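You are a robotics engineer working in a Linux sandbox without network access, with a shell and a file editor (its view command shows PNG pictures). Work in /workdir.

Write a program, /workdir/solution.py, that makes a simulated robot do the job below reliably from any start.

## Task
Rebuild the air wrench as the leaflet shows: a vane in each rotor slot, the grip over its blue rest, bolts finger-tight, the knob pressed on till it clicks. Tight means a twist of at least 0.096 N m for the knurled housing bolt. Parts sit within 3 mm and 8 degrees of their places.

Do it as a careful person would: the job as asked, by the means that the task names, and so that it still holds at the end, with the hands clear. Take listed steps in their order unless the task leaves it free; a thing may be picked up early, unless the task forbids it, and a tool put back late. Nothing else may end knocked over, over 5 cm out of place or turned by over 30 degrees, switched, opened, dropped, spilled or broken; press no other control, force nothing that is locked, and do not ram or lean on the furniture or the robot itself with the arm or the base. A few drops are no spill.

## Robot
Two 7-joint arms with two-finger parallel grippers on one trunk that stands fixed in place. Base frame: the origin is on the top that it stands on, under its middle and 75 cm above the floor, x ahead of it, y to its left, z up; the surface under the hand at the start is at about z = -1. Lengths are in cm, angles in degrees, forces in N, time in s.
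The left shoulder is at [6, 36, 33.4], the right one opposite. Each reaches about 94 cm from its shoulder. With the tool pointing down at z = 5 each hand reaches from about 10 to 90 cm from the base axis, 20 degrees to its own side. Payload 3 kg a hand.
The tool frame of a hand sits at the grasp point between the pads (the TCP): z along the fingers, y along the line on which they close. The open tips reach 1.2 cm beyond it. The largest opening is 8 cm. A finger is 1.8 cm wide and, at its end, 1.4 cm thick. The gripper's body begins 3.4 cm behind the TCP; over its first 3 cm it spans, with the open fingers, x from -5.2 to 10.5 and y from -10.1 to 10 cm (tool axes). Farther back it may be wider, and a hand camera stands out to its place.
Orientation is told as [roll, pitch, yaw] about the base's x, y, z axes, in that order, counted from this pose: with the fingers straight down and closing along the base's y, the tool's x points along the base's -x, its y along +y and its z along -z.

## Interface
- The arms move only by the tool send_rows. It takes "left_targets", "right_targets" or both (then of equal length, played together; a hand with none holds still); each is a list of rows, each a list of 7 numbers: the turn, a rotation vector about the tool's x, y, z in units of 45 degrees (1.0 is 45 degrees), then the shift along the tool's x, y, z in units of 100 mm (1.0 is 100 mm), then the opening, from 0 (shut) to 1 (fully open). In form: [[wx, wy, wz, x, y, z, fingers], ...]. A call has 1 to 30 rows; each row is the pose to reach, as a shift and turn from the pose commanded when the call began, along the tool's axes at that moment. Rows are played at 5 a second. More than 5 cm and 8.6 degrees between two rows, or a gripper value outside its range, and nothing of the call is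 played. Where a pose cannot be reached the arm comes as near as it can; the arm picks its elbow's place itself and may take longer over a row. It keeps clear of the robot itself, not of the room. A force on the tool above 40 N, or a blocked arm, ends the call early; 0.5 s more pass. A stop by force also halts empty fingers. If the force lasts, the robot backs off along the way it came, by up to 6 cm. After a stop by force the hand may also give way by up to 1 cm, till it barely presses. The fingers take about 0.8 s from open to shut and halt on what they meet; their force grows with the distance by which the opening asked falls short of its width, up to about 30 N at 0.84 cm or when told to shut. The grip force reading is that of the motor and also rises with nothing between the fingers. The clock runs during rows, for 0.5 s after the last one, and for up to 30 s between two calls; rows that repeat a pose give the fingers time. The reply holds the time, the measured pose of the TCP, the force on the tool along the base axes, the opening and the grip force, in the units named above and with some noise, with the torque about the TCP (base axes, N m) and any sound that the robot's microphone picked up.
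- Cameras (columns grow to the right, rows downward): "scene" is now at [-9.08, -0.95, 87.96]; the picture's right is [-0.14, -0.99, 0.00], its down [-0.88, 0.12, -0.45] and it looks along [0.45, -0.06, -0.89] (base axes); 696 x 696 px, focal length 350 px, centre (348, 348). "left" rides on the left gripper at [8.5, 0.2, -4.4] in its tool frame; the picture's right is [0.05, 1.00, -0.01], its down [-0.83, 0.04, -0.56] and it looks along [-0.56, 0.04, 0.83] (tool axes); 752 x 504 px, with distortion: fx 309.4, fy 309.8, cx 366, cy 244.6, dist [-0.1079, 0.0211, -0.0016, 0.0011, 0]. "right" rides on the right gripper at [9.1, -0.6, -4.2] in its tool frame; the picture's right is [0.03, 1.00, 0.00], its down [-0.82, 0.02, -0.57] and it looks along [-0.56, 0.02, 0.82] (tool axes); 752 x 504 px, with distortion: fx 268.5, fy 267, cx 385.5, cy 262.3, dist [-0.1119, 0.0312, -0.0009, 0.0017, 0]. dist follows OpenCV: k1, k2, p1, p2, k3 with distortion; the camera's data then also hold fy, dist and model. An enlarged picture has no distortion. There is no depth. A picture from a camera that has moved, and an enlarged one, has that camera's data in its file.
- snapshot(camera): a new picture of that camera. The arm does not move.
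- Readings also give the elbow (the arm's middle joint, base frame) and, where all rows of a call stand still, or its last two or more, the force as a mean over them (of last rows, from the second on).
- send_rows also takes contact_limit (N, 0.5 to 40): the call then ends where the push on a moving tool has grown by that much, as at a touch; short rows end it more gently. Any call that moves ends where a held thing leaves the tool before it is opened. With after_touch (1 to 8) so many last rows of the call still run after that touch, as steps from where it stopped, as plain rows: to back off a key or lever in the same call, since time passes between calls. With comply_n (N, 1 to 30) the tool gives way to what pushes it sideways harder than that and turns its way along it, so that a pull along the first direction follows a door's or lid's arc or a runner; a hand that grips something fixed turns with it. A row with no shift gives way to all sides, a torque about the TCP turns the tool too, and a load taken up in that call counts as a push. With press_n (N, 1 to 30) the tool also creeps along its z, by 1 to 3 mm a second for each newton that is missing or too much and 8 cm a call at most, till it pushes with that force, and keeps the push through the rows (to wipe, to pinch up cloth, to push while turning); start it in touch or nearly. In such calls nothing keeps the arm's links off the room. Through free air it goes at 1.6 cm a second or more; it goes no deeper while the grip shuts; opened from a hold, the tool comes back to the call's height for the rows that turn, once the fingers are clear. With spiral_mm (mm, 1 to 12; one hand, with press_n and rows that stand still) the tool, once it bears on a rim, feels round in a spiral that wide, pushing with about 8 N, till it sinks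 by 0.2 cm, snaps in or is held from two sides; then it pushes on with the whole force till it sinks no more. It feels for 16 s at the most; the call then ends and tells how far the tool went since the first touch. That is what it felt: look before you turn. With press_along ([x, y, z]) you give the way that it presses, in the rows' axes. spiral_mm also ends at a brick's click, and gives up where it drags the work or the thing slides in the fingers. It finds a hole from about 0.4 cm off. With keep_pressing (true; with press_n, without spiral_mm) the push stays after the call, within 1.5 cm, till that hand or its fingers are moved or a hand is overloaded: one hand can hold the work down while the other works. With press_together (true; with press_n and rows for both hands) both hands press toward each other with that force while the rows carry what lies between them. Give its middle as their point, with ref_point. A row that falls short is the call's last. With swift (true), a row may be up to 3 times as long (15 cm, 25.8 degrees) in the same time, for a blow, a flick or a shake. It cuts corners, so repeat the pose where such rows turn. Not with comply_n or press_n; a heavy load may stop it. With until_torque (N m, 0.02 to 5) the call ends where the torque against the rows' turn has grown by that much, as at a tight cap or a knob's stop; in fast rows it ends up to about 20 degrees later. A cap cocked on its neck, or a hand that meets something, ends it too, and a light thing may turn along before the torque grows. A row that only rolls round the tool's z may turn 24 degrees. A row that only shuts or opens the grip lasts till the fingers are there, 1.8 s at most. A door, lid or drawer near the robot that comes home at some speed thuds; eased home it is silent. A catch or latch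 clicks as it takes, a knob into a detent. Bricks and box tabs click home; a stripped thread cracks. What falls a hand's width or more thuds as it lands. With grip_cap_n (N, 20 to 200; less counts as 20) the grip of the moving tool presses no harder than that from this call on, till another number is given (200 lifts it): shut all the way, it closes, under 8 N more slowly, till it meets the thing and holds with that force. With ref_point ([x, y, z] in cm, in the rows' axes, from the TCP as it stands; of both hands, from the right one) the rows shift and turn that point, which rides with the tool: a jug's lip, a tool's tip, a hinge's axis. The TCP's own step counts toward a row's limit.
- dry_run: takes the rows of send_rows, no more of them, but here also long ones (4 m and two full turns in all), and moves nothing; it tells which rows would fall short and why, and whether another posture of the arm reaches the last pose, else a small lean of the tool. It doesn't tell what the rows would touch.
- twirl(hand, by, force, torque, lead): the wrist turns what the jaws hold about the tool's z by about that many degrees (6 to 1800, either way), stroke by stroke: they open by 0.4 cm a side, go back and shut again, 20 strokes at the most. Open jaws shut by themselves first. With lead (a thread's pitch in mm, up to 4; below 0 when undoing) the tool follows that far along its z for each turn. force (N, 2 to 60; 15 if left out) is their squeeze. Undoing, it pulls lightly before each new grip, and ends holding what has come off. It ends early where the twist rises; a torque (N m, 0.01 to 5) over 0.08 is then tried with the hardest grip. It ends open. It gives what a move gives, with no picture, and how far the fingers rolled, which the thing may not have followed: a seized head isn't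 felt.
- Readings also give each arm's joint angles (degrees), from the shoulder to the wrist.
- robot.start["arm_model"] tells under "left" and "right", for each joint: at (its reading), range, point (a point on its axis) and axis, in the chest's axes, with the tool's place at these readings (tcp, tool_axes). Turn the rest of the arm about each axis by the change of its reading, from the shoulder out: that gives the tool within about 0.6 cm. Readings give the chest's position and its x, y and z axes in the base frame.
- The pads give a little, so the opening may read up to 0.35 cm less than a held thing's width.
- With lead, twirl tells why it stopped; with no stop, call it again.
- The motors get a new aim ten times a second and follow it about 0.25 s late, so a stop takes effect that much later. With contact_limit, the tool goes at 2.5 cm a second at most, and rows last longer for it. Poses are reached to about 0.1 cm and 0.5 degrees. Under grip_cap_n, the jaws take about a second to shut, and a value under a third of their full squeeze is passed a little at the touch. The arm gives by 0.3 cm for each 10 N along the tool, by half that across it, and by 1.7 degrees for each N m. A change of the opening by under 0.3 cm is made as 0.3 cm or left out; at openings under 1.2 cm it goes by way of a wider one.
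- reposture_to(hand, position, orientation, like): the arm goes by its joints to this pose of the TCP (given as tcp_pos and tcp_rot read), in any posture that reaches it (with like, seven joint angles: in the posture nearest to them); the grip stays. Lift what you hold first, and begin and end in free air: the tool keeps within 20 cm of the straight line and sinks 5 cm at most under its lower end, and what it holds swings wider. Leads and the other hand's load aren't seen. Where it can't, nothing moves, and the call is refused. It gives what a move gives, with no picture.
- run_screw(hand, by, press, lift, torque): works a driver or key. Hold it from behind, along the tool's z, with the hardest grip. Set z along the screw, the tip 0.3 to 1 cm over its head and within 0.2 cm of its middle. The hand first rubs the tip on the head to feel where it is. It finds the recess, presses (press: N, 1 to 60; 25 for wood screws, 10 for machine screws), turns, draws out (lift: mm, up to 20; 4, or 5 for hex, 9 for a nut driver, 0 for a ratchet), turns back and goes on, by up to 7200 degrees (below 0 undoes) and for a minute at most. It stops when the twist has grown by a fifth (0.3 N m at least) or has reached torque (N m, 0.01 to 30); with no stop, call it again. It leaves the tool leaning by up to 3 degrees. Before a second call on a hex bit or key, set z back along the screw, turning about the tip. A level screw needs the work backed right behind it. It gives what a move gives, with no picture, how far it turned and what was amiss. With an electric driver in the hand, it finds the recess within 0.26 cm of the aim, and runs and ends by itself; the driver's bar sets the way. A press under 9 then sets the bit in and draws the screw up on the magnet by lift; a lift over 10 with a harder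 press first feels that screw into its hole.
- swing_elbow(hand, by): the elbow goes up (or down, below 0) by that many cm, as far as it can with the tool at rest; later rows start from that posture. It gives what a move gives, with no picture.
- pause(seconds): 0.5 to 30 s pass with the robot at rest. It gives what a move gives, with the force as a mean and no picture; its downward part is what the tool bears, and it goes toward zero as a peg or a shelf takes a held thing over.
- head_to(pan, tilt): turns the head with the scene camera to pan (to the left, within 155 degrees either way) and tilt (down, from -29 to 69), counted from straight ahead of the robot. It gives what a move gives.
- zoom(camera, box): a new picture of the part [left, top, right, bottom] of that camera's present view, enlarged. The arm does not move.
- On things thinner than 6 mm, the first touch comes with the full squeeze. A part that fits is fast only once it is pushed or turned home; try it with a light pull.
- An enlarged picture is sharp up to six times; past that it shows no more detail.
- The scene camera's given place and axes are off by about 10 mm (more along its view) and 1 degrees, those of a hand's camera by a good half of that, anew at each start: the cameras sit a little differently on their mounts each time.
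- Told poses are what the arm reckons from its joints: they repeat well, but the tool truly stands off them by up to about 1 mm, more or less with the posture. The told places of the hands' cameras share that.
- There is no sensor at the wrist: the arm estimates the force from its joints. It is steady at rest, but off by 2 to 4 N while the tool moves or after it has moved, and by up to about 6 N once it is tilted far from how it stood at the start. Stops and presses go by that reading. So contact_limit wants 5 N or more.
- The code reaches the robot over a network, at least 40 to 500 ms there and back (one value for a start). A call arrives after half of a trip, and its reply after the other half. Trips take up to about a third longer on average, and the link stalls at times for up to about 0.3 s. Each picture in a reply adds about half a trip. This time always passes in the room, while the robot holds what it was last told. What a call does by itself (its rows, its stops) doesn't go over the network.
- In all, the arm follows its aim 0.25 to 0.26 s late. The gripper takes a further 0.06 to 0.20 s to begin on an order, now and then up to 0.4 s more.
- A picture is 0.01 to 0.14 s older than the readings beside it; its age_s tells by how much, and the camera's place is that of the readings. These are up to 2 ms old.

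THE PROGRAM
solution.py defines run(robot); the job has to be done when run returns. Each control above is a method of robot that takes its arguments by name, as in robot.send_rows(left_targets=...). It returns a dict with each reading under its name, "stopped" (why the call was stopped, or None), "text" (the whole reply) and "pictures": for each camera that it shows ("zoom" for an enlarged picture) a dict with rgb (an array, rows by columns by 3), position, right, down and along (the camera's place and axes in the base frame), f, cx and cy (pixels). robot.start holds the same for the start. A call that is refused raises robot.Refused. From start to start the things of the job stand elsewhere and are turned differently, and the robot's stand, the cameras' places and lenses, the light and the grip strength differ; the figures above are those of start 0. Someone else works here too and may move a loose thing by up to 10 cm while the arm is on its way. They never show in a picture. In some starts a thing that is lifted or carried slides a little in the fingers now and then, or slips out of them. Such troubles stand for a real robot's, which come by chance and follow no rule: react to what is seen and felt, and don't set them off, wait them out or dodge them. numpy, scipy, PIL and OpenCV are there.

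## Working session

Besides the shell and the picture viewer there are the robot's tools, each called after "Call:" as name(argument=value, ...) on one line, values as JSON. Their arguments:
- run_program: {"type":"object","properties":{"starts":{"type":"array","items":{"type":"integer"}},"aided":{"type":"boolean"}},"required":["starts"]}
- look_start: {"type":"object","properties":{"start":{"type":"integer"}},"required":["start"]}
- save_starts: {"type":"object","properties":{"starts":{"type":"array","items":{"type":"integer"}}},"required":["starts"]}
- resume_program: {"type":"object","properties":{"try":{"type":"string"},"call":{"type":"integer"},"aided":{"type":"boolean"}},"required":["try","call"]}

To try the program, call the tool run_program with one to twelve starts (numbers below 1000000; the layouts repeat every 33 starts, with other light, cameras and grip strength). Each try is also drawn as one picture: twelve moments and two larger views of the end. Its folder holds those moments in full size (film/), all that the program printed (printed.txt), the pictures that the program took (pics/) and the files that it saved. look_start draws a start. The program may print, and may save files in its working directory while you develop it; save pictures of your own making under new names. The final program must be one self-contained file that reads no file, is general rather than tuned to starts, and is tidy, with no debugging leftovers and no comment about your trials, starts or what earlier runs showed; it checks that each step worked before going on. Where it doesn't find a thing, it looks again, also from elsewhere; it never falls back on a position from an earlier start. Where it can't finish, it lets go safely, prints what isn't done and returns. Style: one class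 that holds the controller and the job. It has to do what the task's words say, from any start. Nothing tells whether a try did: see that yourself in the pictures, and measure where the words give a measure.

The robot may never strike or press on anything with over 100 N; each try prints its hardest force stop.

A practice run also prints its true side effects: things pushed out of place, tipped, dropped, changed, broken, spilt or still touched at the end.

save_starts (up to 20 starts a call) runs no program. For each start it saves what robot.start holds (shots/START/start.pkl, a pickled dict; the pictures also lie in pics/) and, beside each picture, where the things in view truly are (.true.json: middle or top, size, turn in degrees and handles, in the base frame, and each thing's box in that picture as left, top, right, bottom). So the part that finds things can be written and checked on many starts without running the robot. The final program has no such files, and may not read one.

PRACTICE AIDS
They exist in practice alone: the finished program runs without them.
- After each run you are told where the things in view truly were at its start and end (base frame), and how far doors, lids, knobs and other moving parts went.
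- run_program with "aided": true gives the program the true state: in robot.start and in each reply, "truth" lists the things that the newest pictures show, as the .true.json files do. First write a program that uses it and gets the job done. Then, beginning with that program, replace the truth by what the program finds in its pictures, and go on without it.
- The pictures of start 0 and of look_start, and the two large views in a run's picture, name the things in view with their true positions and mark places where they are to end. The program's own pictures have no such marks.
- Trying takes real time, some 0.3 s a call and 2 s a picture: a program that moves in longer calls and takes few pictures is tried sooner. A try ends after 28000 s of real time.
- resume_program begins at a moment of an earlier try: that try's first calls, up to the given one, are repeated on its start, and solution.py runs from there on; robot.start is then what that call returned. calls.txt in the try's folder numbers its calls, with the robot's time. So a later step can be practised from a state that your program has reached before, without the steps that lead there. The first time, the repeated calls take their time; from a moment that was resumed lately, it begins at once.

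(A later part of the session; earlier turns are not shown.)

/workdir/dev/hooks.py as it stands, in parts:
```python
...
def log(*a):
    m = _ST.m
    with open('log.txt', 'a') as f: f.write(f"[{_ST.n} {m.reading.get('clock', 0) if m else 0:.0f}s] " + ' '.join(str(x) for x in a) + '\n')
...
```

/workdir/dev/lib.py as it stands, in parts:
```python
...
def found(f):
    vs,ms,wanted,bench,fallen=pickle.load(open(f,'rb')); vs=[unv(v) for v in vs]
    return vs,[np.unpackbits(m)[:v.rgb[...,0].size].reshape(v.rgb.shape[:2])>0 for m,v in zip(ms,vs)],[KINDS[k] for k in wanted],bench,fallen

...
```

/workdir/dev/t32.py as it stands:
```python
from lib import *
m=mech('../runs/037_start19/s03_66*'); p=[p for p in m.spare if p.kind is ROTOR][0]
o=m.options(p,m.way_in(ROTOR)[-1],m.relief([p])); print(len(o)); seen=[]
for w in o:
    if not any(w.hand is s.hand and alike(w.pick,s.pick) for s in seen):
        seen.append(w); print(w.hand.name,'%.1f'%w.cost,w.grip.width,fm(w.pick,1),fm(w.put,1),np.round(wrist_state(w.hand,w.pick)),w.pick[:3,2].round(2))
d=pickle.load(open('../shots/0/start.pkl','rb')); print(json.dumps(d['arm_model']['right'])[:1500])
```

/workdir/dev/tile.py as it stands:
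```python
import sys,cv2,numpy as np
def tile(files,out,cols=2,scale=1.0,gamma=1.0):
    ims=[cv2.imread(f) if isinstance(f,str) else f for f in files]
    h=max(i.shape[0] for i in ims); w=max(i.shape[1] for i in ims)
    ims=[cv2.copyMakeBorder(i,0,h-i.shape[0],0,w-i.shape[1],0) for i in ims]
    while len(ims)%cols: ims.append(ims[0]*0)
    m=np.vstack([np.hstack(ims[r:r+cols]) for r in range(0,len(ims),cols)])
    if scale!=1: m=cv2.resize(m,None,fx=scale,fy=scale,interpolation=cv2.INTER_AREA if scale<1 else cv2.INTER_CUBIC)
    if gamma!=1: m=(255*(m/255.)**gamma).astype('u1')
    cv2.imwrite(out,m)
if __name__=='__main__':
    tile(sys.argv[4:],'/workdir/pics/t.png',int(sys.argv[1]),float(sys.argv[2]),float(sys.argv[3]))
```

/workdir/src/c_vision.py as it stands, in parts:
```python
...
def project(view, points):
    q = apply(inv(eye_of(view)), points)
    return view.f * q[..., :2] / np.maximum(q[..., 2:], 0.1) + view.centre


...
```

```bash
cd /workdir/runs; for d in 031* 032* 033* 034* 035* 036* 037*; do python3 - "$d" <<'E'
import sys,re
d=sys.argv[1]
L=open(d+'/log.txt').read().splitlines()
plan=None
for i,l in enumerate(L):
    if '] plan ' in l: plan=l
    if 'held thing left' in l or ' SLID ' in l:
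        print(d, l[:120].replace('send_rows ',''), '|||', ' '.join(plan.split()[:6])[:70])
E
done
```

```text
031_start0 [290 502s] show SLID (-0.24,0.06,-0.02|0.2,0.7,-1.8) sup 0.44 ||| [267 462s] plan rotor (16.49,-8.53,-0.90|y44.6 l0.6)
031_start0 [468 783s] load SLID (-0.00,0.02,0.36|-0.6,0.5,-0.0) sup 0.47 ||| [438 734s] plan vane (24.42,-6.77,-0.39|y0.2 l0.5)
031_start0 [473 791s] show SLID (0.00,-0.05,-0.36|0.2,-0.6,0.0) sup 0.52 ||| [438 734s] plan vane (24.42,-6.77,-0.39|y0.2 l0.5)
031_start0 [659 1077s] show SLID (0.12,0.06,0.13|0.8,-0.5,0.0) sup 0.54 ||| [640 1041s] plan vane (24.60,7.23,-0.38|y179.1 l0.8)
031_start0 [663 1084s] load SLID (0.07,-0.05,0.11|-1.2,1.9,-0.0) sup 0.45 ||| [640 1041s] plan vane (24.60,7.23,-0.38|y179.1 l0.8)
031_start0 [668 1093s] show SLID (-0.08,0.01,-0.10|0.6,-1.6,0.0) sup 0.53 ||| [640 1041s] plan vane (24.60,7.23,-0.38|y179.1 l0.8)
031_start0 [1127 1827s] show SLID (0.18,0.19,0.02|1.3,-1.3,-0.0) sup 0.64 ||| [1102 1789s] plan bolt (24.89,-40.03,-0.93|y-0.2 l1.8)
031_start1 [159 246s] show SLID (-0.28,-0.33,-1.43|0.1,0.7,-0.1) sup 0.46 ||| [147 228s] plan pin (24.59,-22.31,-0.75|y0.4 l0.2)
031_start1 [165 254s] load SLID (0.32,0.38,-0.49|0.7,-1.0,0.0) sup 0.60 ||| [147 228s] plan pin (24.59,-22.31,-0.75|y0.4 l0.2)
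031_start1 [532 686s] show SLID (-0.10,0.04,0.20|0.3,0.7,-0.0) sup 0.59 ||| [517 666s] plan vane (26.93,5.94,-0.16|y-6.9 l0.8)
031_start1 [638 810s]    right {} [36.09, 0.74, 15.99] F [0.8, -0.1, -1.4] gap 0.0 stopped in row 10 (right hand): the he ||| [623 787s] plan vane (27.66,14.96,-0.17|y-171.4 l2.0)
031_start4 [298 424s] show SLID (-0.03,-0.13,0.05|-0.2,-0.1,2.1) sup 0.53 ||| [278 396s] plan rotor (47.70,-23.17,-0.36|y-4.1 l0.4)
031_start4 [410 564s] show SLID (0.11,0.00,0.13|0.9,-1.0,0.0) sup 0.58 ||| [392 539s] plan vane (22.47,-13.02,0.19|y-16.5 l0.3)
031_start4 [425 581s] load SLID (-0.23,0.01,0.11|-0.9,1.0,0.0) sup 0.45 ||| [392 539s] plan vane (22.47,-13.02,0.19|y-16.5 l0.3)
031_start4 [430 588s] show SLID (0.24,0.01,-0.11|1.0,-1.0,0.0) sup 0.55 ||| [392 539s] plan vane (22.47,-13.02,0.19|y-16.5 l0.3)
031_start4 [449 608s] load SLID (-0.20,0.02,0.12|0.0,0.5,0.0) sup 0.46 ||| [392 539s] plan vane (22.47,-13.02,0.19|y-16.5 l0.3)
031_start4 [454 615s] show SLID (0.19,0.01,-0.14|0.1,-0.6,0.0) sup 0.55 ||| [392 539s] plan vane (22.47,-13.02,0.19|y-16.5 l0.3)
031_start4 [460 622s] load SLID (-0.19,-0.03,-0.07|-0.2,4.1,-0.1) sup 0.47 ||| [392 539s] plan vane (22.47,-13.02,0.19|y-16.5 l0.3)
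031_start4 [465 629s] show SLID (0.21,-0.01,0.13|0.1,-4.0,0.1) sup 0.59 ||| [392 539s] plan vane (22.47,-13.02,0.19|y-16.5 l0.3)
031_start4 [604 791s] show SLID (0.20,-0.00,0.02|-1.0,-2.2,-0.0) sup 0.55 ||| [588 766s] plan vane (21.91,-2.36,0.21|y2.6 l0.5)
031_start4 [648 845s] show SLID (0.20,0.01,0.05|-0.9,-2.0,-0.2) sup 0.51 ||| [632 819s] plan vane (21.60,0.98,0.22|y2.6 l2.1)
031_start4 [697 909s] show SLID (-0.12,-0.12,0.15|-0.2,0.5,0.0) sup 0.58 ||| [678 880s] plan vane (21.32,4.62,0.20|y3.7 l1.7)
031_start4 [704 918s] load SLID (0.47,0.21,-0.55|0.6,-0.3,0.0) sup 0.45 ||| [678 880s] plan vane (21.32,4.62,0.20|y3.7 l1.7)
031_start4 [709 926s] show SLID (-0.46,-0.20,0.58|-0.9,0.6,-0.0) sup 0.57 ||| [678 880s] plan vane (21.32,4.62,0.20|y3.7 l1.7)
031_start4 [715 934s] load SLID (0.43,0.18,-0.50|1.1,-1.7,0.0) sup 0.46 ||| [678 880s] plan vane (21.32,4.62,0.20|y3.7 l1.7)
031_start4 [720 942s] show SLID (-0.43,-0.19,0.53|-1.0,1.6,0.0) sup 0.61 ||| [678 880s] plan vane (21.32,4.62,0.20|y3.7 l1.7)
031_start4 [725 949s] load SLID (0.53,0.21,0.45|0.9,0.3,0.0) sup 0.44 ||| [678 880s] plan vane (21.32,4.62,0.20|y3.7 l1.7)
031_start4 [730 958s] show SLID (-0.52,-0.21,-0.45|-0.9,-0.4,-0.0) sup 0.56 ||| [678 880s] plan vane (21.32,4.62,0.20|y3.7 l1.7)
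031_start4 [1142 1469s] show SLID (-0.12,0.09,-0.19|0.0,0.7,-0.0) sup 0.61 ||| [1128 1446s] plan bolt (25.32,-42.35,-0.33|y-0.9 l2.3)
031_start5 [443 726s] show SLID (-0.14,-0.03,0.29|1.1,-0.3,-0.2) sup 0.57 ||| [427 697s] plan vane (20.19,-1.65,-0.31|y2.1 l1.4)
031_start5 [581 921s] show SLID (-0.17,0.06,0.06|0.3,1.4,-0.1) sup 0.61 ||| [569 901s] plan vane (19.74,8.79,-0.32|y2.5 l0.4)
031_start5 [585 928s] load SLID (-0.05,0.01,0.11|-0.0,-1.0,0.0) sup 0.47 ||| [569 901s] plan vane (19.74,8.79,-0.32|y2.5 l0.4)
031_start5 [590 936s] show SLID (0.08,0.02,-0.09|0.2,1.0,-0.0) sup 0.61 ||| [569 901s] plan vane (19.74,8.79,-0.32|y2.5 l0.4)
031_start5 [595 944s] load SLID (-0.11,0.01,0.10|-0.2,-1.3,0.0) sup 0.49 ||| [569 901s] plan vane (19.74,8.79,-0.32|y2.5 l0.4)
031_start5 [600 951s] show SLID (0.10,-0.02,-0.12|0.3,1.3,-0.1) sup 0.65 ||| [569 901s] plan vane (19.74,8.79,-0.32|y2.5 l0.4)
031_start5 [604 958s] load SLID (-0.11,0.02,0.13|-0.3,-1.4,0.1) sup 0.50 ||| [569 901s] plan vane (19.74,8.79,-0.32|y2.5 l0.4)
031_start5 [609 966s] show SLID (0.11,-0.04,-0.12|0.2,1.4,-0.0) sup 0.63 ||| [569 901s] plan vane (19.74,8.79,-0.32|y2.5 l0.4)
031_start5 [615 975s] load SLID (-0.11,0.02,0.11|-0.3,-1.0,0.1) sup 0.46 ||| [569 901s] plan vane (19.74,8.79,-0.32|y2.5 l0.4)
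031_start5 [620 983s] show SLID (0.10,-0.00,-0.12|0.4,1.1,-0.1) sup 0.63 ||| [569 901s] plan vane (19.74,8.79,-0.32|y2.5 l0.4)
031_start5 [624 989s] load SLID (-0.11,0.00,0.12|-0.4,-1.1,0.1) sup 0.48 ||| [569 901s] plan vane (19.74,8.79,-0.32|y2.5 l0.4)
031_start5 [629 997s] show SLID (0.10,-0.01,-0.15|0.2,1.1,-0.0) sup 0.62 ||| [569 901s] plan vane (19.74,8.79,-0.32|y2.5 l0.4)
031_start5 [640 1014s] load SLID (-0.07,0.04,0.11|-0.1,-0.7,0.0) sup 0.45 ||| [569 901s] plan vane (19.74,8.79,-0.32|y2.5 l0.4)
031_start6 [707 943s] load SLID (0.01,-0.05,0.07|0.8,-1.7,-0.0) sup 0.45 ||| [683 906s] plan vane (21.63,5.07,0.11|y6.8 l1.8)
031_start6 [712 950s] show SLID (0.02,0.02,-0.06|-0.8,1.8,0.0) sup 0.54 ||| [683 906s] plan vane (21.63,5.07,0.11|y6.8 l1.8)
031_start6 [727 967s] load SLID (-0.23,-0.01,0.50|0.9,-0.1,0.0) sup 0.46 ||| [683 906s] plan vane (21.63,5.07,0.11|y6.8 l1.8)
031_start6 [732 975s] show SLID (0.22,0.02,-0.51|-0.9,-0.1,-0.0) sup 0.51 ||| [683 906s] plan vane (21.63,5.07,0.11|y6.8 l1.8)
031_start6 [1160 1535s] show SLID (-0.12,0.17,-0.18|0.7,1.4,0.1) sup 0.54 ||| [1146 1515s] plan bolt (28.31,-41.80,-0.48|y0.4 l1.3)
031_start7 [628 859s] show SLID (0.14,-0.02,0.11|-1.1,-3.1,-0.0) sup 0.55 ||| [609 829s] plan vane (26.08,-8.21,-0.00|y5.0 l0.4)
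031_start7 [813 1097s] show SLID (0.03,0.03,0.14|0.8,-0.2,0.1) sup 0.61 ||| [794 1069s] plan vane (25.31,-1.24,-0.02|y6.4 l0.3)
031_start8 [200 329s] show SLID (-0.04,0.08,0.10|0.4,-0.6,0.0) sup 0.62 ||| [188 309s] plan pin (19.80,-17.93,-0.44|y-0.1 l0.2)
031_start8 [377 583s] show SLID (0.06,0.14,0.21|0.4,-0.0,0.7) sup 0.50 ||| [354 538s] plan rotor (46.03,-22.24,1.58|y-45.5 l90.5)
031_start8 [483 721s] show SLID (-0.01,0.14,0.26|0.3,-1.2,-0.0) sup 0.57 ||| [467 696s] plan vane (17.75,-0.26,0.20|y3.0 l0.5)
031_start8 [527 787s] show SLID (0.06,0.00,0.10|-1.5,-1.2,0.5) sup 0.61 ||| [511 760s] plan vane (17.37,3.17,0.17|y3.1 l2.4)
031_start8 [631 924s] show SLID (-0.04,-0.12,0.14|-1.0,-0.2,-0.0) sup 0.58 ||| [612 894s] plan vane (17.07,10.08,0.22|y4.8 l0.6)
031_start8 [687 1000s] show SLID (-0.04,-0.02,0.18|-0.3,0.3,0.0) sup 0.59 ||| [668 970s] plan vane (16.83,13.63,0.19|y3.9 l0.5)
031_start8 [735 1067s] show SLID (-0.10,-0.01,0.26|-0.6,-0.0,0.1) sup 0.55 ||| [717 1038s] plan vane (16.59,17.17,0.17|y6.2 l0.7)
031_start8 [785 1147s] show SLID (-0.03,-0.05,0.17|-0.2,0.2,0.1) sup 0.73 ||| [765 1108s] plan rear plate (11.27,9.23,-0.47|y97.9
031_start8 [884 1292s] show SLID (0.23,0.01,0.17|0.2,-1.7,-0.1) sup 0.65 ||| [866 1262s] plan housing (30.93,-30.60,-0.46|y-87.7 l2.8)
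031_start8 [976 1422s] show SLID (0.04,-0.07,0.15|0.6,-0.2,0.0) sup 0.66 ||| [957 1391s] plan bolt (19.92,-21.98,-0.53|y-0.3 l0.1)
031_start8 [1139 1645s] show SLID (0.10,-0.01,0.16|0.2,-1.2,-0.0) sup 0.66 ||| [1120 1613s] plan bolt (20.71,-29.98,-0.42|y-0.0 l0.7)
032_start1 [416 779s] show SLID (-0.06,0.07,-0.03|1.7,1.4,-3.8) sup 0.77 ||| [401 746s] plan cylinder (30.29,40.78,-0.73|y57.4 l0.6)
032_start1 [731 1313s]    right {} [35.55, -0.16, 16.84] F [1.5, 1.0, -0.7] gap 0.0 stopped in row 7 (right hand): the he ||| [716 1286s] plan vane (27.69,15.08,-0.11|y10.1 l1.0)
032_start10 [793 1042s]    right {} [12.41, 17.41, 5.25] F [0.9, -0.1, -1.1] gap 0.0 stopped in row 5 (right hand): the he ||| [777 1021s] plan bearing (12.58,17.42,-0.42|y-0.0 l0.1)
032_start10 [1328 2392s] show SLID (-0.30,0.34,-0.10|7.0,14.1,0.2) sup 0.34 ||| [1313 2369s] plan knob (24.84,31.01,-0.41|y0.0 l0.1)
032_start10 [1338 2407s] load SLID (-0.00,-0.02,-1.37|-1.6,-4.4,0.1) sup 0.32 ||| [1313 2369s] plan knob (24.84,31.01,-0.41|y0.0 l0.1)
032_start11 [432 762s] show SLID (-0.21,-0.06,0.19|-0.6,0.8,0.0) sup 0.59 ||| [414 731s] plan vane (23.70,1.60,0.14|y-3.3 l2.0)
032_start12 [311 602s] load SLID (0.02,-0.02,-0.04|0.2,-0.1,6.7) sup 0.45 ||| [277 520s] plan rotor (47.70,8.77,-0.58|y10.1 l0.1)
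032_start12 [376 740s] show SLID (-0.03,0.01,-0.65|-0.1,0.0,-2.7) sup 0.73 ||| [360 702s] plan cylinder (38.27,20.95,-0.61|y-153.6 l0.3)
032_start12 [482 939s] show SLID (0.25,0.02,0.20|1.0,0.4,0.0) sup 0.57 ||| [465 905s] plan vane (25.26,3.22,-0.03|y-6.8 l0.4)
032_start12 [851 1700s] show SLID (0.03,0.09,0.01|5.7,-3.9,3.5) sup 0.63 ||| [811 1611s] plan rear plate (59.20,-25.29,-0.56|y69.3
032_start13 [606 827s]    left {} [25.25, -3.31, 8.27] F [1.7, -0.2, 1.1] gap 0.0 stopped in row 5 (left hand): the held t ||| [594 810s] plan vane (25.01,-3.23,-0.36|y5.3 l1.8)
032_start13 [968 1318s]    right {} [28.12, -39.35, 12.33] F [-1.1, 0.4, -2.4] gap 0.0 stopped in row 5 (right hand): the  ||| [958 1304s] plan bolt (27.73,-39.09,-0.94|y0.6 l1.4)
032_start13 [1101 1485s] show SLID (-0.04,-0.06,-0.24|0.6,0.6,0.0) sup 0.52 ||| [1086 1460s] plan bolt (27.93,-43.09,-0.94|y0.7 l1.3)
032_start13 [1162 1557s] show SLID (-0.09,0.14,-0.26|0.7,1.0,0.1) sup 0.58 ||| [1147 1533s] plan bolt (28.18,-47.08,-0.95|y0.7 l1.0)
032_start15 [165 316s]    right {} [31.86, -9.28, 11.04] F [-1.3, -1.6, 0.1] gap 0.0 stopped in row 11 (right hand): the h ||| [154 302s] plan pin (25.93,-19.14,-0.77|y-0.1 l2.0)
032_start2 [244 414s]    right {} [45.55, -4.12, 4.81] F [0.3, -0.1, -1.1] gap 0.97 stopped in row 5 (right hand): the he ||| [231 399s] plan front plate (45.91,-4.06,-0.65|y61.8
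032_start2 [402 629s]    left {} [41.17, -3.68, 12.52] F [0.3, 0.8, -1.1] gap 0.0 stopped in row 13 (left hand): the held ||| [387 608s] plan cylinder (47.97,14.64,-0.67|y157.6 l0.6)
032_start2 [980 1356s] load SLID (-0.11,0.00,-0.40|-0.0,1.4,0.0) sup 0.52 ||| [951 1320s] plan housing (34.90,-42.07,-0.85|y-101.1 l0.8)
032_start2 [1015 1405s] show SLID (0.34,-0.02,0.51|-0.1,-5.4,0.1) sup 0.52 ||| [951 1320s] plan housing (34.90,-42.07,-0.85|y-101.1 l0.8)
032_start3 [871 1651s] show SLID (0.15,0.29,-0.00|0.3,-1.0,4.0) sup 0.46 ||| [850 1603s] plan housing (31.64,-17.64,-0.58|y92.8 l9.3)
032_start9 [404 658s]    left {} [25.38, -22.66, 8.9] F [-1.1, 0.8, -1.4] gap 0.0 stopped in row 6 (left hand): the held  ||| [391 636s] plan vane (25.69,-23.11,0.53|y-13.3 l1.9)
034_start1 [360 602s]    left {} [27.41, -10.46, 10.9] F [0.5, -1.1, 0.4] gap 0.0 stopped in row 9 (left hand): the held  ||| [343 582s] plan rotor (7.26,-14.96,-0.72|y27.9 l0.4)
034_start1 [405 675s]    right {} [26.9, -19.85, 7.39] F [0.9, -1.2, 0.0] gap 0.0 stopped in row 16 (right hand): the hel ||| [389 652s] plan rotor (8.71,-19.43,1.33|y153.9 l89.6)
034_start15 [623 857s]    left {} [30.91, 3.87, 15.85] F [-1.1, 0.5, 2.7] gap 0.0 stopped in row 7 (left hand): the held t ||| [608 834s] plan vane (22.67,8.93,-0.31|y3.4 l0.1)
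037_start13 [246 433s]    left {} [55.75, 22.39, 12.77] F [1.2, -0.2, 1.8] gap 0.0 stopped in row 10 (left hand): the held ||| [223 372s] plan pin (31.85,-20.46,-0.77|y-88.4 l90.4)
037_start16 [1603 2935s]    right {} [29.91, -31.88, 16.46] F [0.9, -2.2, -1.6] gap 0.0 stopped in row 4 (right hand): the ||| [1590 2903s] plan housing (32.81,-31.08,-0.42|y10.9 l0.8)
037_start16 [1719 3260s]    right {} [50.82, -27.6, 5.83] F [-0.1, -2.9, 0.7] gap 0.0 stopped in row 5 (right hand): the h ||| [1707 3211s] plan cover (50.85,-27.54,-0.28|y37.5 l0.5)
037_start19 [980 1575s]    left {} [31.87, 20.95, 13.23] F [1.9, 0.2, 0.9] gap 0.0 stopped in row 5 (left hand): the held  ||| [961 1522s] plan rotor (26.96,17.13,1.73|y90.2 l88.8)
037_start5 [729 1345s] show SLID (-0.10,-0.05,0.24|0.9,0.3,-0.0) sup 0.52 ||| [712 1318s] plan vane (20.13,-1.62,-0.29|y1.0 l1.6)
037_start9 [177 273s] show SLID (0.30,0.20,-0.29|1.0,-2.3,-0.1) sup 0.62 ||| [163 255s] plan pin (28.95,-40.38,0.03|y-0.0 l1.6)
```

```bash
cd /workdir/dev; ./at 037_start19 395 60 220
```

```text
[395 656s] send_rows left {} [35.29, -9.41, 7.34] F [1.8, -0.1, 0.7] gap 5.54 passed its limit at 40 N (the readings are from after the 
[395 657s] push 6N left 0.19: 0.22/2 0.04/0 xy [-0.04 -0.02] F [ 3. 0. -0.]
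[395 657s] let go at (-0.04,-0.02,0.04|y-0.8 l0.1) F [1.8, -0.1, 0.7]
[400 661s] SEATED front plate (-0.04,0.01,0.00|0.0,0.0,-0.7) in nose (-0.04,0.01,-0.30|y-1.2 l0.0) sup 0.79
[400 661s] ===== rotor 3 wall 841
[410 675s] plan rotor (18.41,-42.04,-0.24|y27.0 l0.6) NONE
[410 675s] ASIDE rotor
[412 675s] plan rotor (18.41,-42.04,-0.24|y27.0 l0.6) NONE
[462 675s] ASIDE housing
[462 675s] plan housing (33.55,-42.23,-0.07|y-85.1 l9.6) NONE
[464 675s] plan housing (33.55,-42.23,-0.07|y-85.1 l9.6) right cost 5.9 w0.72 pick (32.9,-38.0,6.7|y2.3 l30.4) put (56.0,-45.8,7.2|y-91.3 l30.4) lift 0.00
[472 730s] close True (33.23,-42.12,0.28|y-85.9 l9.6) chg (-0.07,-0.31,0.38|-0.8,-0.0,-0.7) sup 0.57
[475 733s] still True (-0.01,-0.02,0.00|0.0,-0.0,0.0) sup 0.39
[495 762s] push 4N left 0.52: -3.02/1 -5.86/7 -5.86/-0 xy [37.75 14.13] F [ 5. -2. -4.]
[495 762s] let go at (37.75,14.13,-5.86|y-94.3 l4.9) F [1.8, -0.5, -3.7]
[505 772s] plan rotor (18.41,-42.04,-0.24|y27.0 l0.6) NONE
[505 772s] ASIDE rotor
[509 772s] plan rotor (18.41,-42.04,-0.24|y27.0 l0.6) NONE
[557 772s] NOTE drags 1012 [[31.2, -19.4, -6.1], [31.3, -19.4, 2.0]] ('right', 4, '(31.54,-16.58,3.20|y15.0 l50.0)', [7.7, -0.0, -0.0])
[571 845s] push 3N left 0.54: 2.75/0 2.46/3 2.47/0 xy [ 30.71 -16.83] F [ 4. -0. 5.]
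[575 856s] TROUBLE LookupError('the rotor has been drawn into the open')
[593 874s] ===== rotor 3 wall 1231
[601 874s] NOTE scan [ 3. -54. -0.] ['rotor']
[608 923s] find_stray rotor (-6.0,-55.7,1.4|y-97.7 l89.9)0.16 38s
[608 923s] NOTE scan [ 19. -50. 4.] ['rotor']
[621 974s] find_stray rotor (18.5,-42.3,-0.2|y39.4 l1.0)0.40 43s
[628 1011s] plan rotor (18.49,-42.28,-0.22|y39.4 l1.0) right cost 8.9 w1.17 pick (18.5,-42.2,7.8|y169.1 l44.3) put (35.5,-9.5,12.3|y134.3 l45.0) lift 0.00
[632 1023s] close True (18.43,-42.18,-0.19|y28.9 l0.5) chg (0.02,0.11,0.03|0.5,-0.1,-10.5) sup 0.58
[639 1036s] plan rotor (18.43,-42.18,-0.19|y28.9 l0.5) right cost 8.9 w1.17 pick (18.5,-42.2,7.9|y168.7 l44.5) put (35.5,-9.5,12.3|y144.3 l45.0) lift 0.00
[643 1048s] close True (18.46,-42.20,-0.20|y28.9 l0.6) chg (0.01,-0.02,-0.01|-0.0,-0.0,0.0) sup 0.57
[646 1051s] still True (-0.04,0.01,0.00|0.0,-0.0,-0.0) sup 0.54
[660 1070s] send_rows right {} [42.27, -19.58, 19.15] F [6.0, -2.0, 0.0] gap 2.72 None {'heard': 'thud'}
[660 1072s] NOTE INJECTED DROP rotor (10.6,6.1,5.2|y95.1 l0.9)
[661 1074s] let go at (10.62,6.14,5.22|y95.1 l0.9) F [6.0, -2.0, 0.2]
[664 1077s] TROUBLE LookupError('the rotor is not in the fingers')
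[682 1096s] ===== rotor 3 wall 1640
[682 1096s] plan rotor (42.50,-1.07,1.80|y-54.9 l90.2) NONE
[682 1096s] ASIDE rotor
[684 1096s] plan rotor (42.50,-1.07,1.80|y-54.9 l90.2) left cost 7.3 w1.17 pick (42.3,-1.8,2.2|y-85.3 l26.8) put (40.5,32.1,2.2|y-0.6 l12.3) lift 0.00
[692 1136s] close True (42.84,-9.70,1.75|y-120.1 l90.0) chg (-0.01,-0.06,8.64|-0.1,179.8,-0.0) sup 0.31
[697 1146s] plan rotor (42.84,-9.70,1.75|y-120.1 l90.0) NONE
[701 1146s] plan rotor (42.84,-9.70,1.75|y-120.1 l90.0) right cost 8.8 w1.17 pick (42.4,-2.0,2.1|y94.7 l26.8) put (32.5,22.4,2.1|y44.3 l12.5) lift 0.00
[709 1171s] close True (42.46,-1.20,1.78|y-50.3 l90.1) chg (0.04,0.01,8.52|7.6,179.8,-0.4) sup 0.40
[711 1171s] plan rotor (42.46,-1.20,1.78|y-50.3 l90.1) right cost 10.2 w1.17 pick (42.3,-2.1,2.2|y93.3 l25.5) put (27.5,17.7,2.2|y-135.5 l13.3) lift 0.00
[720 1191s] close True (42.42,-1.19,1.77|y-50.7 l90.0) chg (-0.01,-0.05,-0.01|-0.1,-0.1,-0.5) sup 0.40
[723 1196s] still True (-0.02,-0.03,0.05|0.0,0.0,-0.0) sup 0.47
[766 1250s] push 8N left 0.62: 4.63/-1 -4.06/7 -4.06/12 -4.03/1 xy [-26.97 -6.29] F [-2. -5. 7.]
[766 1250s] let go at (-26.97,-6.29,-4.03|y130.4 l89.9) F [-0.1, -4.3, -2.2]
[774 1262s] plan rotor (27.07,16.99,1.81|y44.8 l89.9) left cost 5.4 w4 pick (31.2,21.1,2.2|y45.0 l45.0) put (35.5,-9.1,10.1|y-115.5 l44.9) lift 0.00
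[784 1285s] close True (27.06,17.10,1.76|y30.0 l90.2) chg (0.05,0.09,0.07|-0.8,0.2,-15.5) sup 0.42
[786 1285s] plan rotor (27.06,17.10,1.76|y30.0 l90.2) left cost 6.4 w4 pick (31.2,21.4,2.1|y41.1 l50.7) put (35.5,-9.1,10.2|y-109.9 l40.2) lift 0.00
[797 1314s] close True (27.03,17.09,1.70|y29.9 l90.1) chg (0.05,0.03,-0.02|0.1,-0.1,-0.1) sup 0.39
[800 1318s] still True (-0.02,0.08,-0.00|0.0,-0.0,-0.0) sup 0.46
[812 1336s] show ok (-0.14,-0.00,-0.05|0.0,-0.1,0.2) sup 0.48
[818 1344s] load ok (-0.00,0.01,0.00|0.0,-0.0,0.0) sup 0.46
[824 1352s] load ok (0.02,-0.00,0.00|0.0,-0.0,-0.0) sup 0.45
[829 1360s] push 4N left 0.38: 3.64/-0 3.38/4 3.39/0 xy [-0.08 -0.01] F [ 2. -2. 4.]
[834 1365s] show ok (-0.00,-0.01,0.04|-0.0,-0.0,-0.1) sup 0.47
[838 1370s] load ok (-0.00,0.02,-0.04|0.0,0.0,0.0) sup 0.46
[843 1378s] push 4N left 0.37: 3.62/0 3.37/5 3.38/0 xy [-0.06 0.03] F [ 0. -1. 4.]
```

```bash
cd /workdir/dev; export OMP_NUM_THREADS=1; grep -E '^\[(40[0-9]|41[0-2]) ' ../runs/037_start19/log.txt | cut -c1-260; python3 t32.py | cut -c1-200
```

```text
[400 661s] SEATED front plate (-0.04,0.01,0.00|0.0,0.0,-0.7) in nose (-0.04,0.01,-0.30|y-1.2 l0.0) sup 0.79
[400 661s] ===== rotor 3 wall 841
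[404 669s]   dry left left hand would fall short: row 10, 11, 12, 13 (row 10: the arm would meet the other arm; short by 1.7 cm and 0.0 degrees; no clear posture reaches the last pose from here)
[408 675s]   dry right right hand would fall short: row 13 (row 13: the arm would meet the robot's body; short by 1.7 cm and 0.0 degrees; no clear posture reaches the last pose from here; it does with the tool turned by [-1
[409 675s]   dry right right hand would fall short: row 13 (row 13: the arm would meet the robot's body; short by 1.7 cm and 0.0 degrees; no clear posture reaches the last pose from here; it does with the tool turned by [-1
[410 675s]   dry left left hand would fall short: row 10, 11, 12, 13 (row 10: the arm would meet the other arm; short by 5.3 cm and 4.0 degrees; no clear posture reaches the last pose from here)
[410 675s] plan rotor (18.41,-42.04,-0.24|y27.0 l0.6) NONE
[410 675s] ASIDE rotor
[411 675s]   dry right right hand would fall short: row 13 (row 13: the arm would meet the robot's body; short by 1.7 cm and 0.0 degrees; no clear posture reaches the last pose from here; it does with the tool turned by [-1
[412 675s]   dry right right hand would fall short: row 13 (row 13: the arm would meet the robot's body; short by 1.7 cm and 0.0 degrees; no clear posture reaches the last pose from here; it does with the tool turned by [-1
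[412 675s] plan rotor (18.41,-42.04,-0.24|y27.0 l0.6) NONE
39
left 8.6 1.17 (18.5,-42.0,7.7|y17.0 l19.5) (35.4,-9.6,12.2|y-65.7 l20.0) [  70.  -60. -121.] [0.32 0.09 0.94]
right 12.4 4 (18.4,-42.4,5.6|y-82.8 l55.4) (35.5,-9.1,10.1|y74.3 l55.0) [ 24. -48. -14.] [ 0.1  -0.82  0.57]
right 13.7 4 (18.4,-42.4,5.6|y97.2 l55.4) (35.6,-9.7,10.1|y134.3 l55.0) [ 24. -48. -14.] [ 0.1  -0.82  0.57]
left 15.1 1.17 (18.4,-42.1,7.8|y-163.0 l9.5) (35.3,-9.4,12.2|y-65.7 l10.0) [  70.  -62. -123.] [0.16 0.04 0.99]
{"at": [0.71, -16.41, 4.33, 137.3, 1.42, 59.08, 4.14], "range": [[-164.0, 164.0], [-99.0, 99.0], [-164.0, 164.0], [6.0, 174.0], [-164.0, 164.0], [-33.0, 179.0], [-209.0, 119.0]], "point": [[6.0, -36.0
```

```bash
cd /workdir/dev; grep -B8 -A6 'passed its limit' ../runs/037_start16/log.txt | cut -c1-330 | head -40; grep -B10 -A1 'passed its limit' ../runs/037_start19/log.txt | cut -c1-330 | head -14
```

```text
[256 469s] load ok (-0.03,0.02,-0.01|-0.0,0.1,-0.0) sup 0.73
[261 476s] load ok (0.00,0.02,0.00|-0.0,-0.0,-0.0) sup 0.73
[266 485s]   push 4N left 0.06: 5.74/-0 5.16/0 xy [-0.16  0.05] F [-0.  0. -2.]
[268 485s] load ok (-0.00,-0.01,0.00|0.0,0.0,-0.0) sup 0.73
[284 508s]   push 6N left 0.05: 4.84/-0 0.55/1 xy [-0.03  0.05] F [ 1. -1. -1.]
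[288 513s]   push 6N left 0.04: 0.22/-0 -0.04/3 -0.04/0 xy [0.01 0.06] F [-1. -0.  4.]
[288 513s] let go at (0.01,0.06,-0.04|y-0.3 l0.1) F [0.7, -0.4, 1.6]
[293 517s] NOT SEATED front plate (-0.03,0.06,0.15|2.9,1.8,-0.6) in nose (-0.03,0.06,-0.15|y-0.8 l3.4) sup 0.74
[301 532s]    send_rows left {} [37.88, 1.51, 7.55] F [0.0, -0.3, 0.9] gap 0.0 stopped in row 8 (left hand): the force on the tool passed its limit at 51 N (the readings are from after the  
[301 534s]   push 14N left 0.06: 0.95/-0 0.83/3 0.82/9 0.56/0 xy [-0.78  1.05] F [-2.  2. 12.]
[305 538s] SEATED front plate (0.01,0.00,0.00|0.0,0.0,-0.7) in nose (0.01,0.00,-0.30|y-0.0 l0.0) sup 0.76
[305 538s] ===== rotor 3 wall 640
[309 545s] plan rotor (45.99,-7.99,-0.27|y-3.8 l0.2) right cost 0.0 w4 pick (46.0,-8.0,5.7|y26.2 l0.2) put (36.8,0.7,10.2|y91.5 l0.0) lift 0.00
[315 556s] close True (45.92,-8.00,-0.20|y-3.5 l0.2) chg (-0.07,-0.01,0.07|-0.1,0.2,0.4) sup 0.45
[318 560s] still True (0.03,0.01,0.00|0.0,0.0,-0.0) sup 0.40
[339 584s] SEATED pin (0.00,0.00,0.01|0.3,-0.2,0.0) in nose (2.42,0.00,-1.09|y0.0 l0.3) sup 0.63
[339 584s] ===== front plate 2 wall 748
[343 590s] plan front plate (48.74,31.08,-0.22|y-44.8 l0.4) left cost 3.4 w5.6 pick (48.7,31.0,1.4|y-84.9 l19.9) put (35.3,-9.5,7.1|y-125.8 l20.0) lift 0.16
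[349 599s] close True (48.60,31.02,-0.27|y-45.3 l0.2) chg (-0.06,-0.14,-0.05|-0.5,-0.0,-0.5) sup 0.73
[352 602s] still True (0.02,-0.06,-0.00|-0.0,-0.0,0.0) sup 0.75
[365 623s] show ok (0.05,0.04,0.05|0.0,-0.1,0.3) sup 0.81
[369 627s] load ok (-0.01,-0.01,0.01|0.0,0.0,-0.0) sup 0.81
[375 636s]   push 4N left -0.05: 5.80/1 5.05/-1 xy [-0.01 -0.04] F [ 1. -1. -0.]
[377 636s] load ok (-0.01,-0.00,-0.00|-0.0,0.0,-0.0) sup 0.83
[393 655s]   push 6N left 0.00: 4.82/1 1.28/3 0.50/1 xy [-0.05 -0.03] F [ 3. -1.  0.]
[395 656s]    send_rows left {} [35.29, -9.41, 7.34] F [1.8, -0.1, 0.7] gap 5.54 stopped in row 2 (left hand): the force on the tool passed its limit at 40 N (the readings are from after the  
[395 657s]   push 6N left 0.19: 0.22/2 0.04/0 xy [-0.04 -0.02] F [ 3.  0. -0.]
```

```bash
cd /workdir/dev; ./at 037_start13 170 48 200; ls ../runs/037_start13/o02[5-9]* ../runs/037_start13/o030*
```

```text
[170 279s] NOTE INJECTED DROP pin (11.1,-4.6,1.4|y64.0 l2.5)
[171 281s] let go at (11.07,-4.56,1.37|y63.6 l2.5) F [0.3, 1.0, -1.1]
[174 285s] TROUBLE LookupError('the pin is not in the fingers')
[192 306s] ===== pin 1 wall 399
[215 362s] NOTE scan [ 32. -24. -1.] ['pin']
[221 372s] find_stray pin (31.9,-20.5,-0.8|y-88.4 l90.4)0.66 4s
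[221 372s] plan pin (31.85,-20.46,-0.77|y-88.4 l90.4) NONE
[221 372s] ASIDE pin
[223 372s] plan pin (31.85,-20.46,-0.77|y-88.4 l90.4) left cost 3.7 w0.4 pick (32.0,-24.4,0.2|y-88.4 l0.0) put (57.6,25.6,0.3|y-135.0 l0.0) lift 0.01
[231 416s] close True (31.81,-20.43,-0.74|y-88.4 l89.9) chg (-0.03,-0.03,-0.03|-0.0,-0.4,-0.0) sup 0.67
[234 417s] still True (-0.00,0.00,-0.01|0.0,-0.0,0.0) sup 0.68
[241 426s] push 3N left 0.26: -5.85/1 -6.07/3 -6.08/5 -6.07/0 xy [ 9. -6.08] F [2. 1. 6.]
[246 433s] send_rows left {} [55.75, 22.39, 12.77] F [1.2, -0.2, 1.8] gap 0.0 the held thing left the tool; the commanded pose is now the measured one {'heard': 'thud
[246 436s] let go at (-39.11,22.82,6.59|y-45.0 l89.8) F [1.2, -0.2, 1.8]
[249 439s] TROUBLE LookupError('the pin is not in the fingers')
[267 457s] ===== pin 1 wall 599
[290 508s] NOTE scan [55. 21. -1.] ['pin']
[297 522s] find_stray pin (57.1,23.0,-1.2|y-131.5 l90.3)0.52 11s
[297 522s] plan pin (57.09,23.02,-1.25|y-131.5 l90.3) NONE
[297 522s] NOTE drags 0 [[-37.0, 21.5, -6.4], [-32.2, 16.9, -6.4]]
[297 522s] ASIDE pin
[297 522s] plan pin (57.09,23.02,-1.25|y-131.5 l90.3) NONE
[297 522s] ASIDE knob
[299 522s] plan knob (56.91,10.24,-0.92|y-0.0 l0.0) left cost 2.4 w2.35 pick (56.9,10.5,0.6|y-80.0 l25.0) put (55.9,20.2,0.6|y-60.0 l25.0) lift 0.00
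[305 559s] close True (56.76,10.29,-0.94|y0.1 l0.3) chg (-0.15,0.05,-0.03|0.3,0.0,0.1) sup 0.39
[308 561s] still True (-0.00,-0.05,0.00|-0.0,-0.0,0.0) sup 0.51
[325 583s] push 4N left 0.93: -3.31/0 -5.74/5 -5.73/0 xy [-33.99 20.27] F [2. 2. 5.]
[325 583s] let go at (-33.99,20.27,-5.73|y106.9 l0.3) F [2.2, 1.9, 1.8]
[328 587s] plan pin (57.09,23.02,-1.25|y-131.5 l90.3) NONE
[328 587s] NOTE drags 0 [[-37.0, 21.5, -6.4], [-32.2, 16.9, -6.4]]
[328 587s] ASIDE pin
[328 587s] plan pin (57.09,23.02,-1.25|y-131.5 l90.3) NONE
[328 587s] ASIDE knob
[330 587s] plan knob (56.05,20.00,-0.57|y19.9 l0.3) left cost 0.0 w2.35 pick (56.0,20.0,1.0|y-60.1 l0.3) put (56.0,20.0,0.7|y-60.0 l0.0) lift 0.00
[336 626s] close True (56.14,19.85,-0.94|y20.2 l0.2) chg (0.03,-0.17,-0.37|0.5,-0.1,0.4) sup 0.33
[339 628s] still True (0.02,0.00,-0.00|0.0,0.0,-0.0) sup 0.39
[358 651s] push 4N left 0.58: -3.30/1 -6.09/7 -6.10/-0 xy [-34. 20.19] F [-1. 1. 9.]
[358 651s] let go at (-34.00,20.19,-6.10|y106.9 l0.1) F [1.8, 0.8, 1.6]
[361 655s] plan pin (57.09,23.02,-1.25|y-131.5 l90.3) NONE
[361 655s] NOTE drags 0 [[-37.0, 21.5, -6.4], [-32.2, 16.9, -6.4]]
[361 655s] ASIDE pin
[361 655s] plan pin (57.09,23.02,-1.25|y-131.5 l90.3) NONE
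[361 655s] ASIDE knob
[363 655s] plan knob (55.97,20.00,-0.95|y19.8 l0.1) left cost 0.0 w2.35 pick (56.0,20.0,0.7|y-60.2 l0.1) put (56.0,20.0,0.7|y-60.0 l0.0) lift 0.00
[369 694s] close True (56.09,20.01,-0.97|y19.9 l0.3) chg (0.12,-0.03,-0.03|0.4,-0.1,0.1) sup 0.33
[372 696s] still True (0.01,-0.02,0.00|0.0,0.0,0.0) sup 0.38
[391 719s] push 4N left 0.56: -3.40/-2 -6.11/7 -6.11/0 xy [-33.97 20.3 ] F [-1. 1. 10.]
[391 719s] let go at (-33.97,20.30,-6.11|y107.0 l0.2) F [1.8, 0.5, 2.6]
../runs/037_start13/o0267_find.jpg
../runs/037_start13/o0275_find.jpg
../runs/037_start13/o0290_find.jpg
../runs/037_start13/o0297_stray.jpg
../runs/037_start13/o0305_closeknob.jpg
../runs/037_start13/o0308_stillknob.jpg
```

View /workdir/runs/037_start13/o0297_stray.jpg

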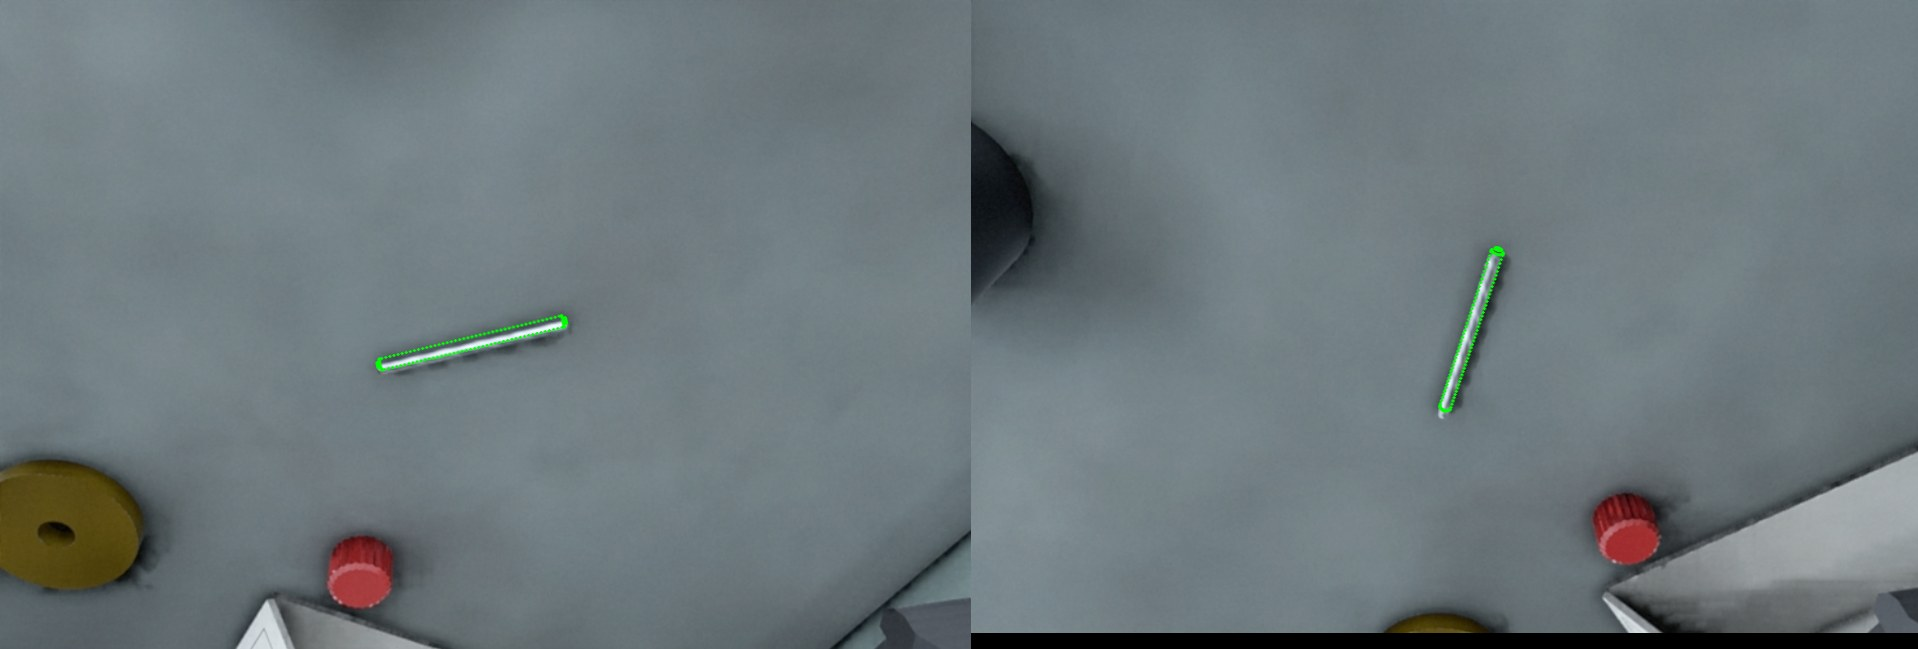

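```bash
cd /workdir/dev; ./at 037_start18 315 26 200; ls ../runs/037_start18/o03[1-9]* | head -20 | xargs -n1 basename | tr '\n' ' '; python3 tile.py 1 0.8 1 $(ls ../runs/037_start18/o03[3-9]*seat* | head -2)
```

```text
[315 534s] NOTE INJECTED DROP front plate (-1.7,0.4,7.8|y-0.9 l0.3)
[316 536s] let go at (-1.71,0.38,7.82|y-0.4 l0.2) F [0.2, 1.1, -1.4]
[319 540s] TROUBLE LookupError('the front plate is not in the fingers')
[337 558s] ===== front plate 2 wall 664
[337 558s] NOTE second look
[345 592s] TROUBLE LookupError('the front plate is not at its seat')
[363 613s] ===== front plate 2 wall 758
[363 613s] plan front plate (42.17,5.51,-0.30|y175.2 l0.8) NONE
[363 613s] NOTE drags 327 [[-5.4, 4.3, -6.1], [-5.4, 4.3, -5.3]] ('left', 0, '(-7.27,4.20,-3.82|y105.0 l20.0)', [-5.4, 5.4, 0.0])
[368 651s] send_rows left {'contact_limit': 7} [42.08, 7.4, 2.68] F [-0.4, -0.3, 3.1] gap 0.0 changed by as much as was asked; the commanded pose
[369 656s] TROUBLE LookupError('the front plate has been drawn into the open')
[387 675s] ===== front plate 2 wall 848
[387 675s] plan front plate (42.18,5.51,-0.30|y175.1 l0.8) NONE
[387 675s] NOTE drags 345 [[-5.4, 4.3, -6.1], [-5.4, 4.3, -5.3]] ('left', 0, '(-4.15,6.02,-3.88|y90.0 l10.0)', [5.4, 5.4, -0.0])
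[392 713s] send_rows left {'contact_limit': 7} [43.87, 4.12, 2.56] F [0.3, 1.3, 2.9] gap 0.0 changed by as much as was asked; the commanded pose 
[393 718s] TROUBLE LookupError('the front plate has been drawn into the open')
[411 739s] ===== front plate 2 wall 956
[411 739s] plan front plate (42.23,5.46,-0.30|y175.1 l0.8) NONE
[411 739s] NOTE drags 324 [[-5.4, 4.4, -6.1], [-5.4, 4.4, -5.3]] ('left', 0, '(-4.28,5.94,-3.95|y90.0 l20.0)', [4.5, 4.5, -0.0])
[416 781s] send_rows left {'contact_limit': 7} [43.83, 4.37, 2.69] F [0.5, 0.6, 1.7] gap 0.0 changed by as much as was asked; the commanded pose 
[417 786s] TROUBLE LookupError('the front plate has been drawn into the open')
[435 807s] ===== front plate 2 wall 1064
[435 807s] plan front plate (42.26,5.44,-0.30|y175.2 l0.8) NONE
[435 807s] NOTE drags 322 [[-5.3, 4.4, -6.1], [-5.3, 4.4, -5.3]] ('left', 0, '(-4.26,5.96,-3.79|y90.0 l20.0)', [4.9, 4.9, -0.0])
[439 844s] send_rows left {'contact_limit': 7} [43.81, 4.27, 2.67] F [0.1, -2.6, 2.0] gap 0.0 changed by as much as was asked; the commanded pose
[440 849s] TROUBLE LookupError('the front plate has been drawn into the open')
o0337_find.jpg o0363_find.jpg o0387_find.jpg ls: cannot access '../runs/037_start18/o03[3-9]*seat*': No such file or directory
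Traceback (most recent call last):
  File "/workdir/dev/tile.py", line 12, in <module>
    tile(sys.argv[4:],'/workdir/pics/t.png',int(sys.argv[1]),float(sys.argv[2]),float(sys.argv[3]))
    ~~~~^^^^^^^^^^^^^^^^^^^^^^^^^^^^^^^^^^^^^^^^^^^^^^^^^^^^^^^^^^^^^^^^^^^^^^^^^^^^^^^^^^^^^^^^^^^
  File "/workdir/dev/tile.py", line 4, in tile
    h=max(i.shape[0] for i in ims); w=max(i.shape[1] for i in ims)
ValueError: max() iterable argument is empty
```

View /workdir/pics/t.png

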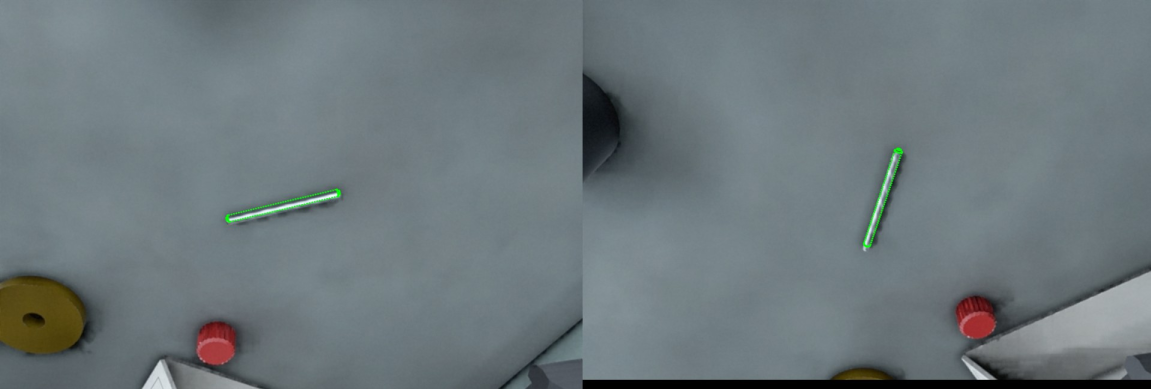

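```bash
cd /workdir/dev; python3 - <<'E'
from lib import *
vs,ms,w,b,f=found('../runs/037_start18/f0363.pkl'); v=vs[0]
u=project(v,np.array([42.2,5.5,0])).astype(int)
im=cv2.imread('../runs/037_start18/o0363_find.jpg')
cv2.imwrite('/workdir/pics/t.png',cv2.resize(im[max(u[1]-150,0):u[1]+200,u[0]-220:u[0]+220],None,fx=2,fy=2))
E
```

```text
(no output)
```

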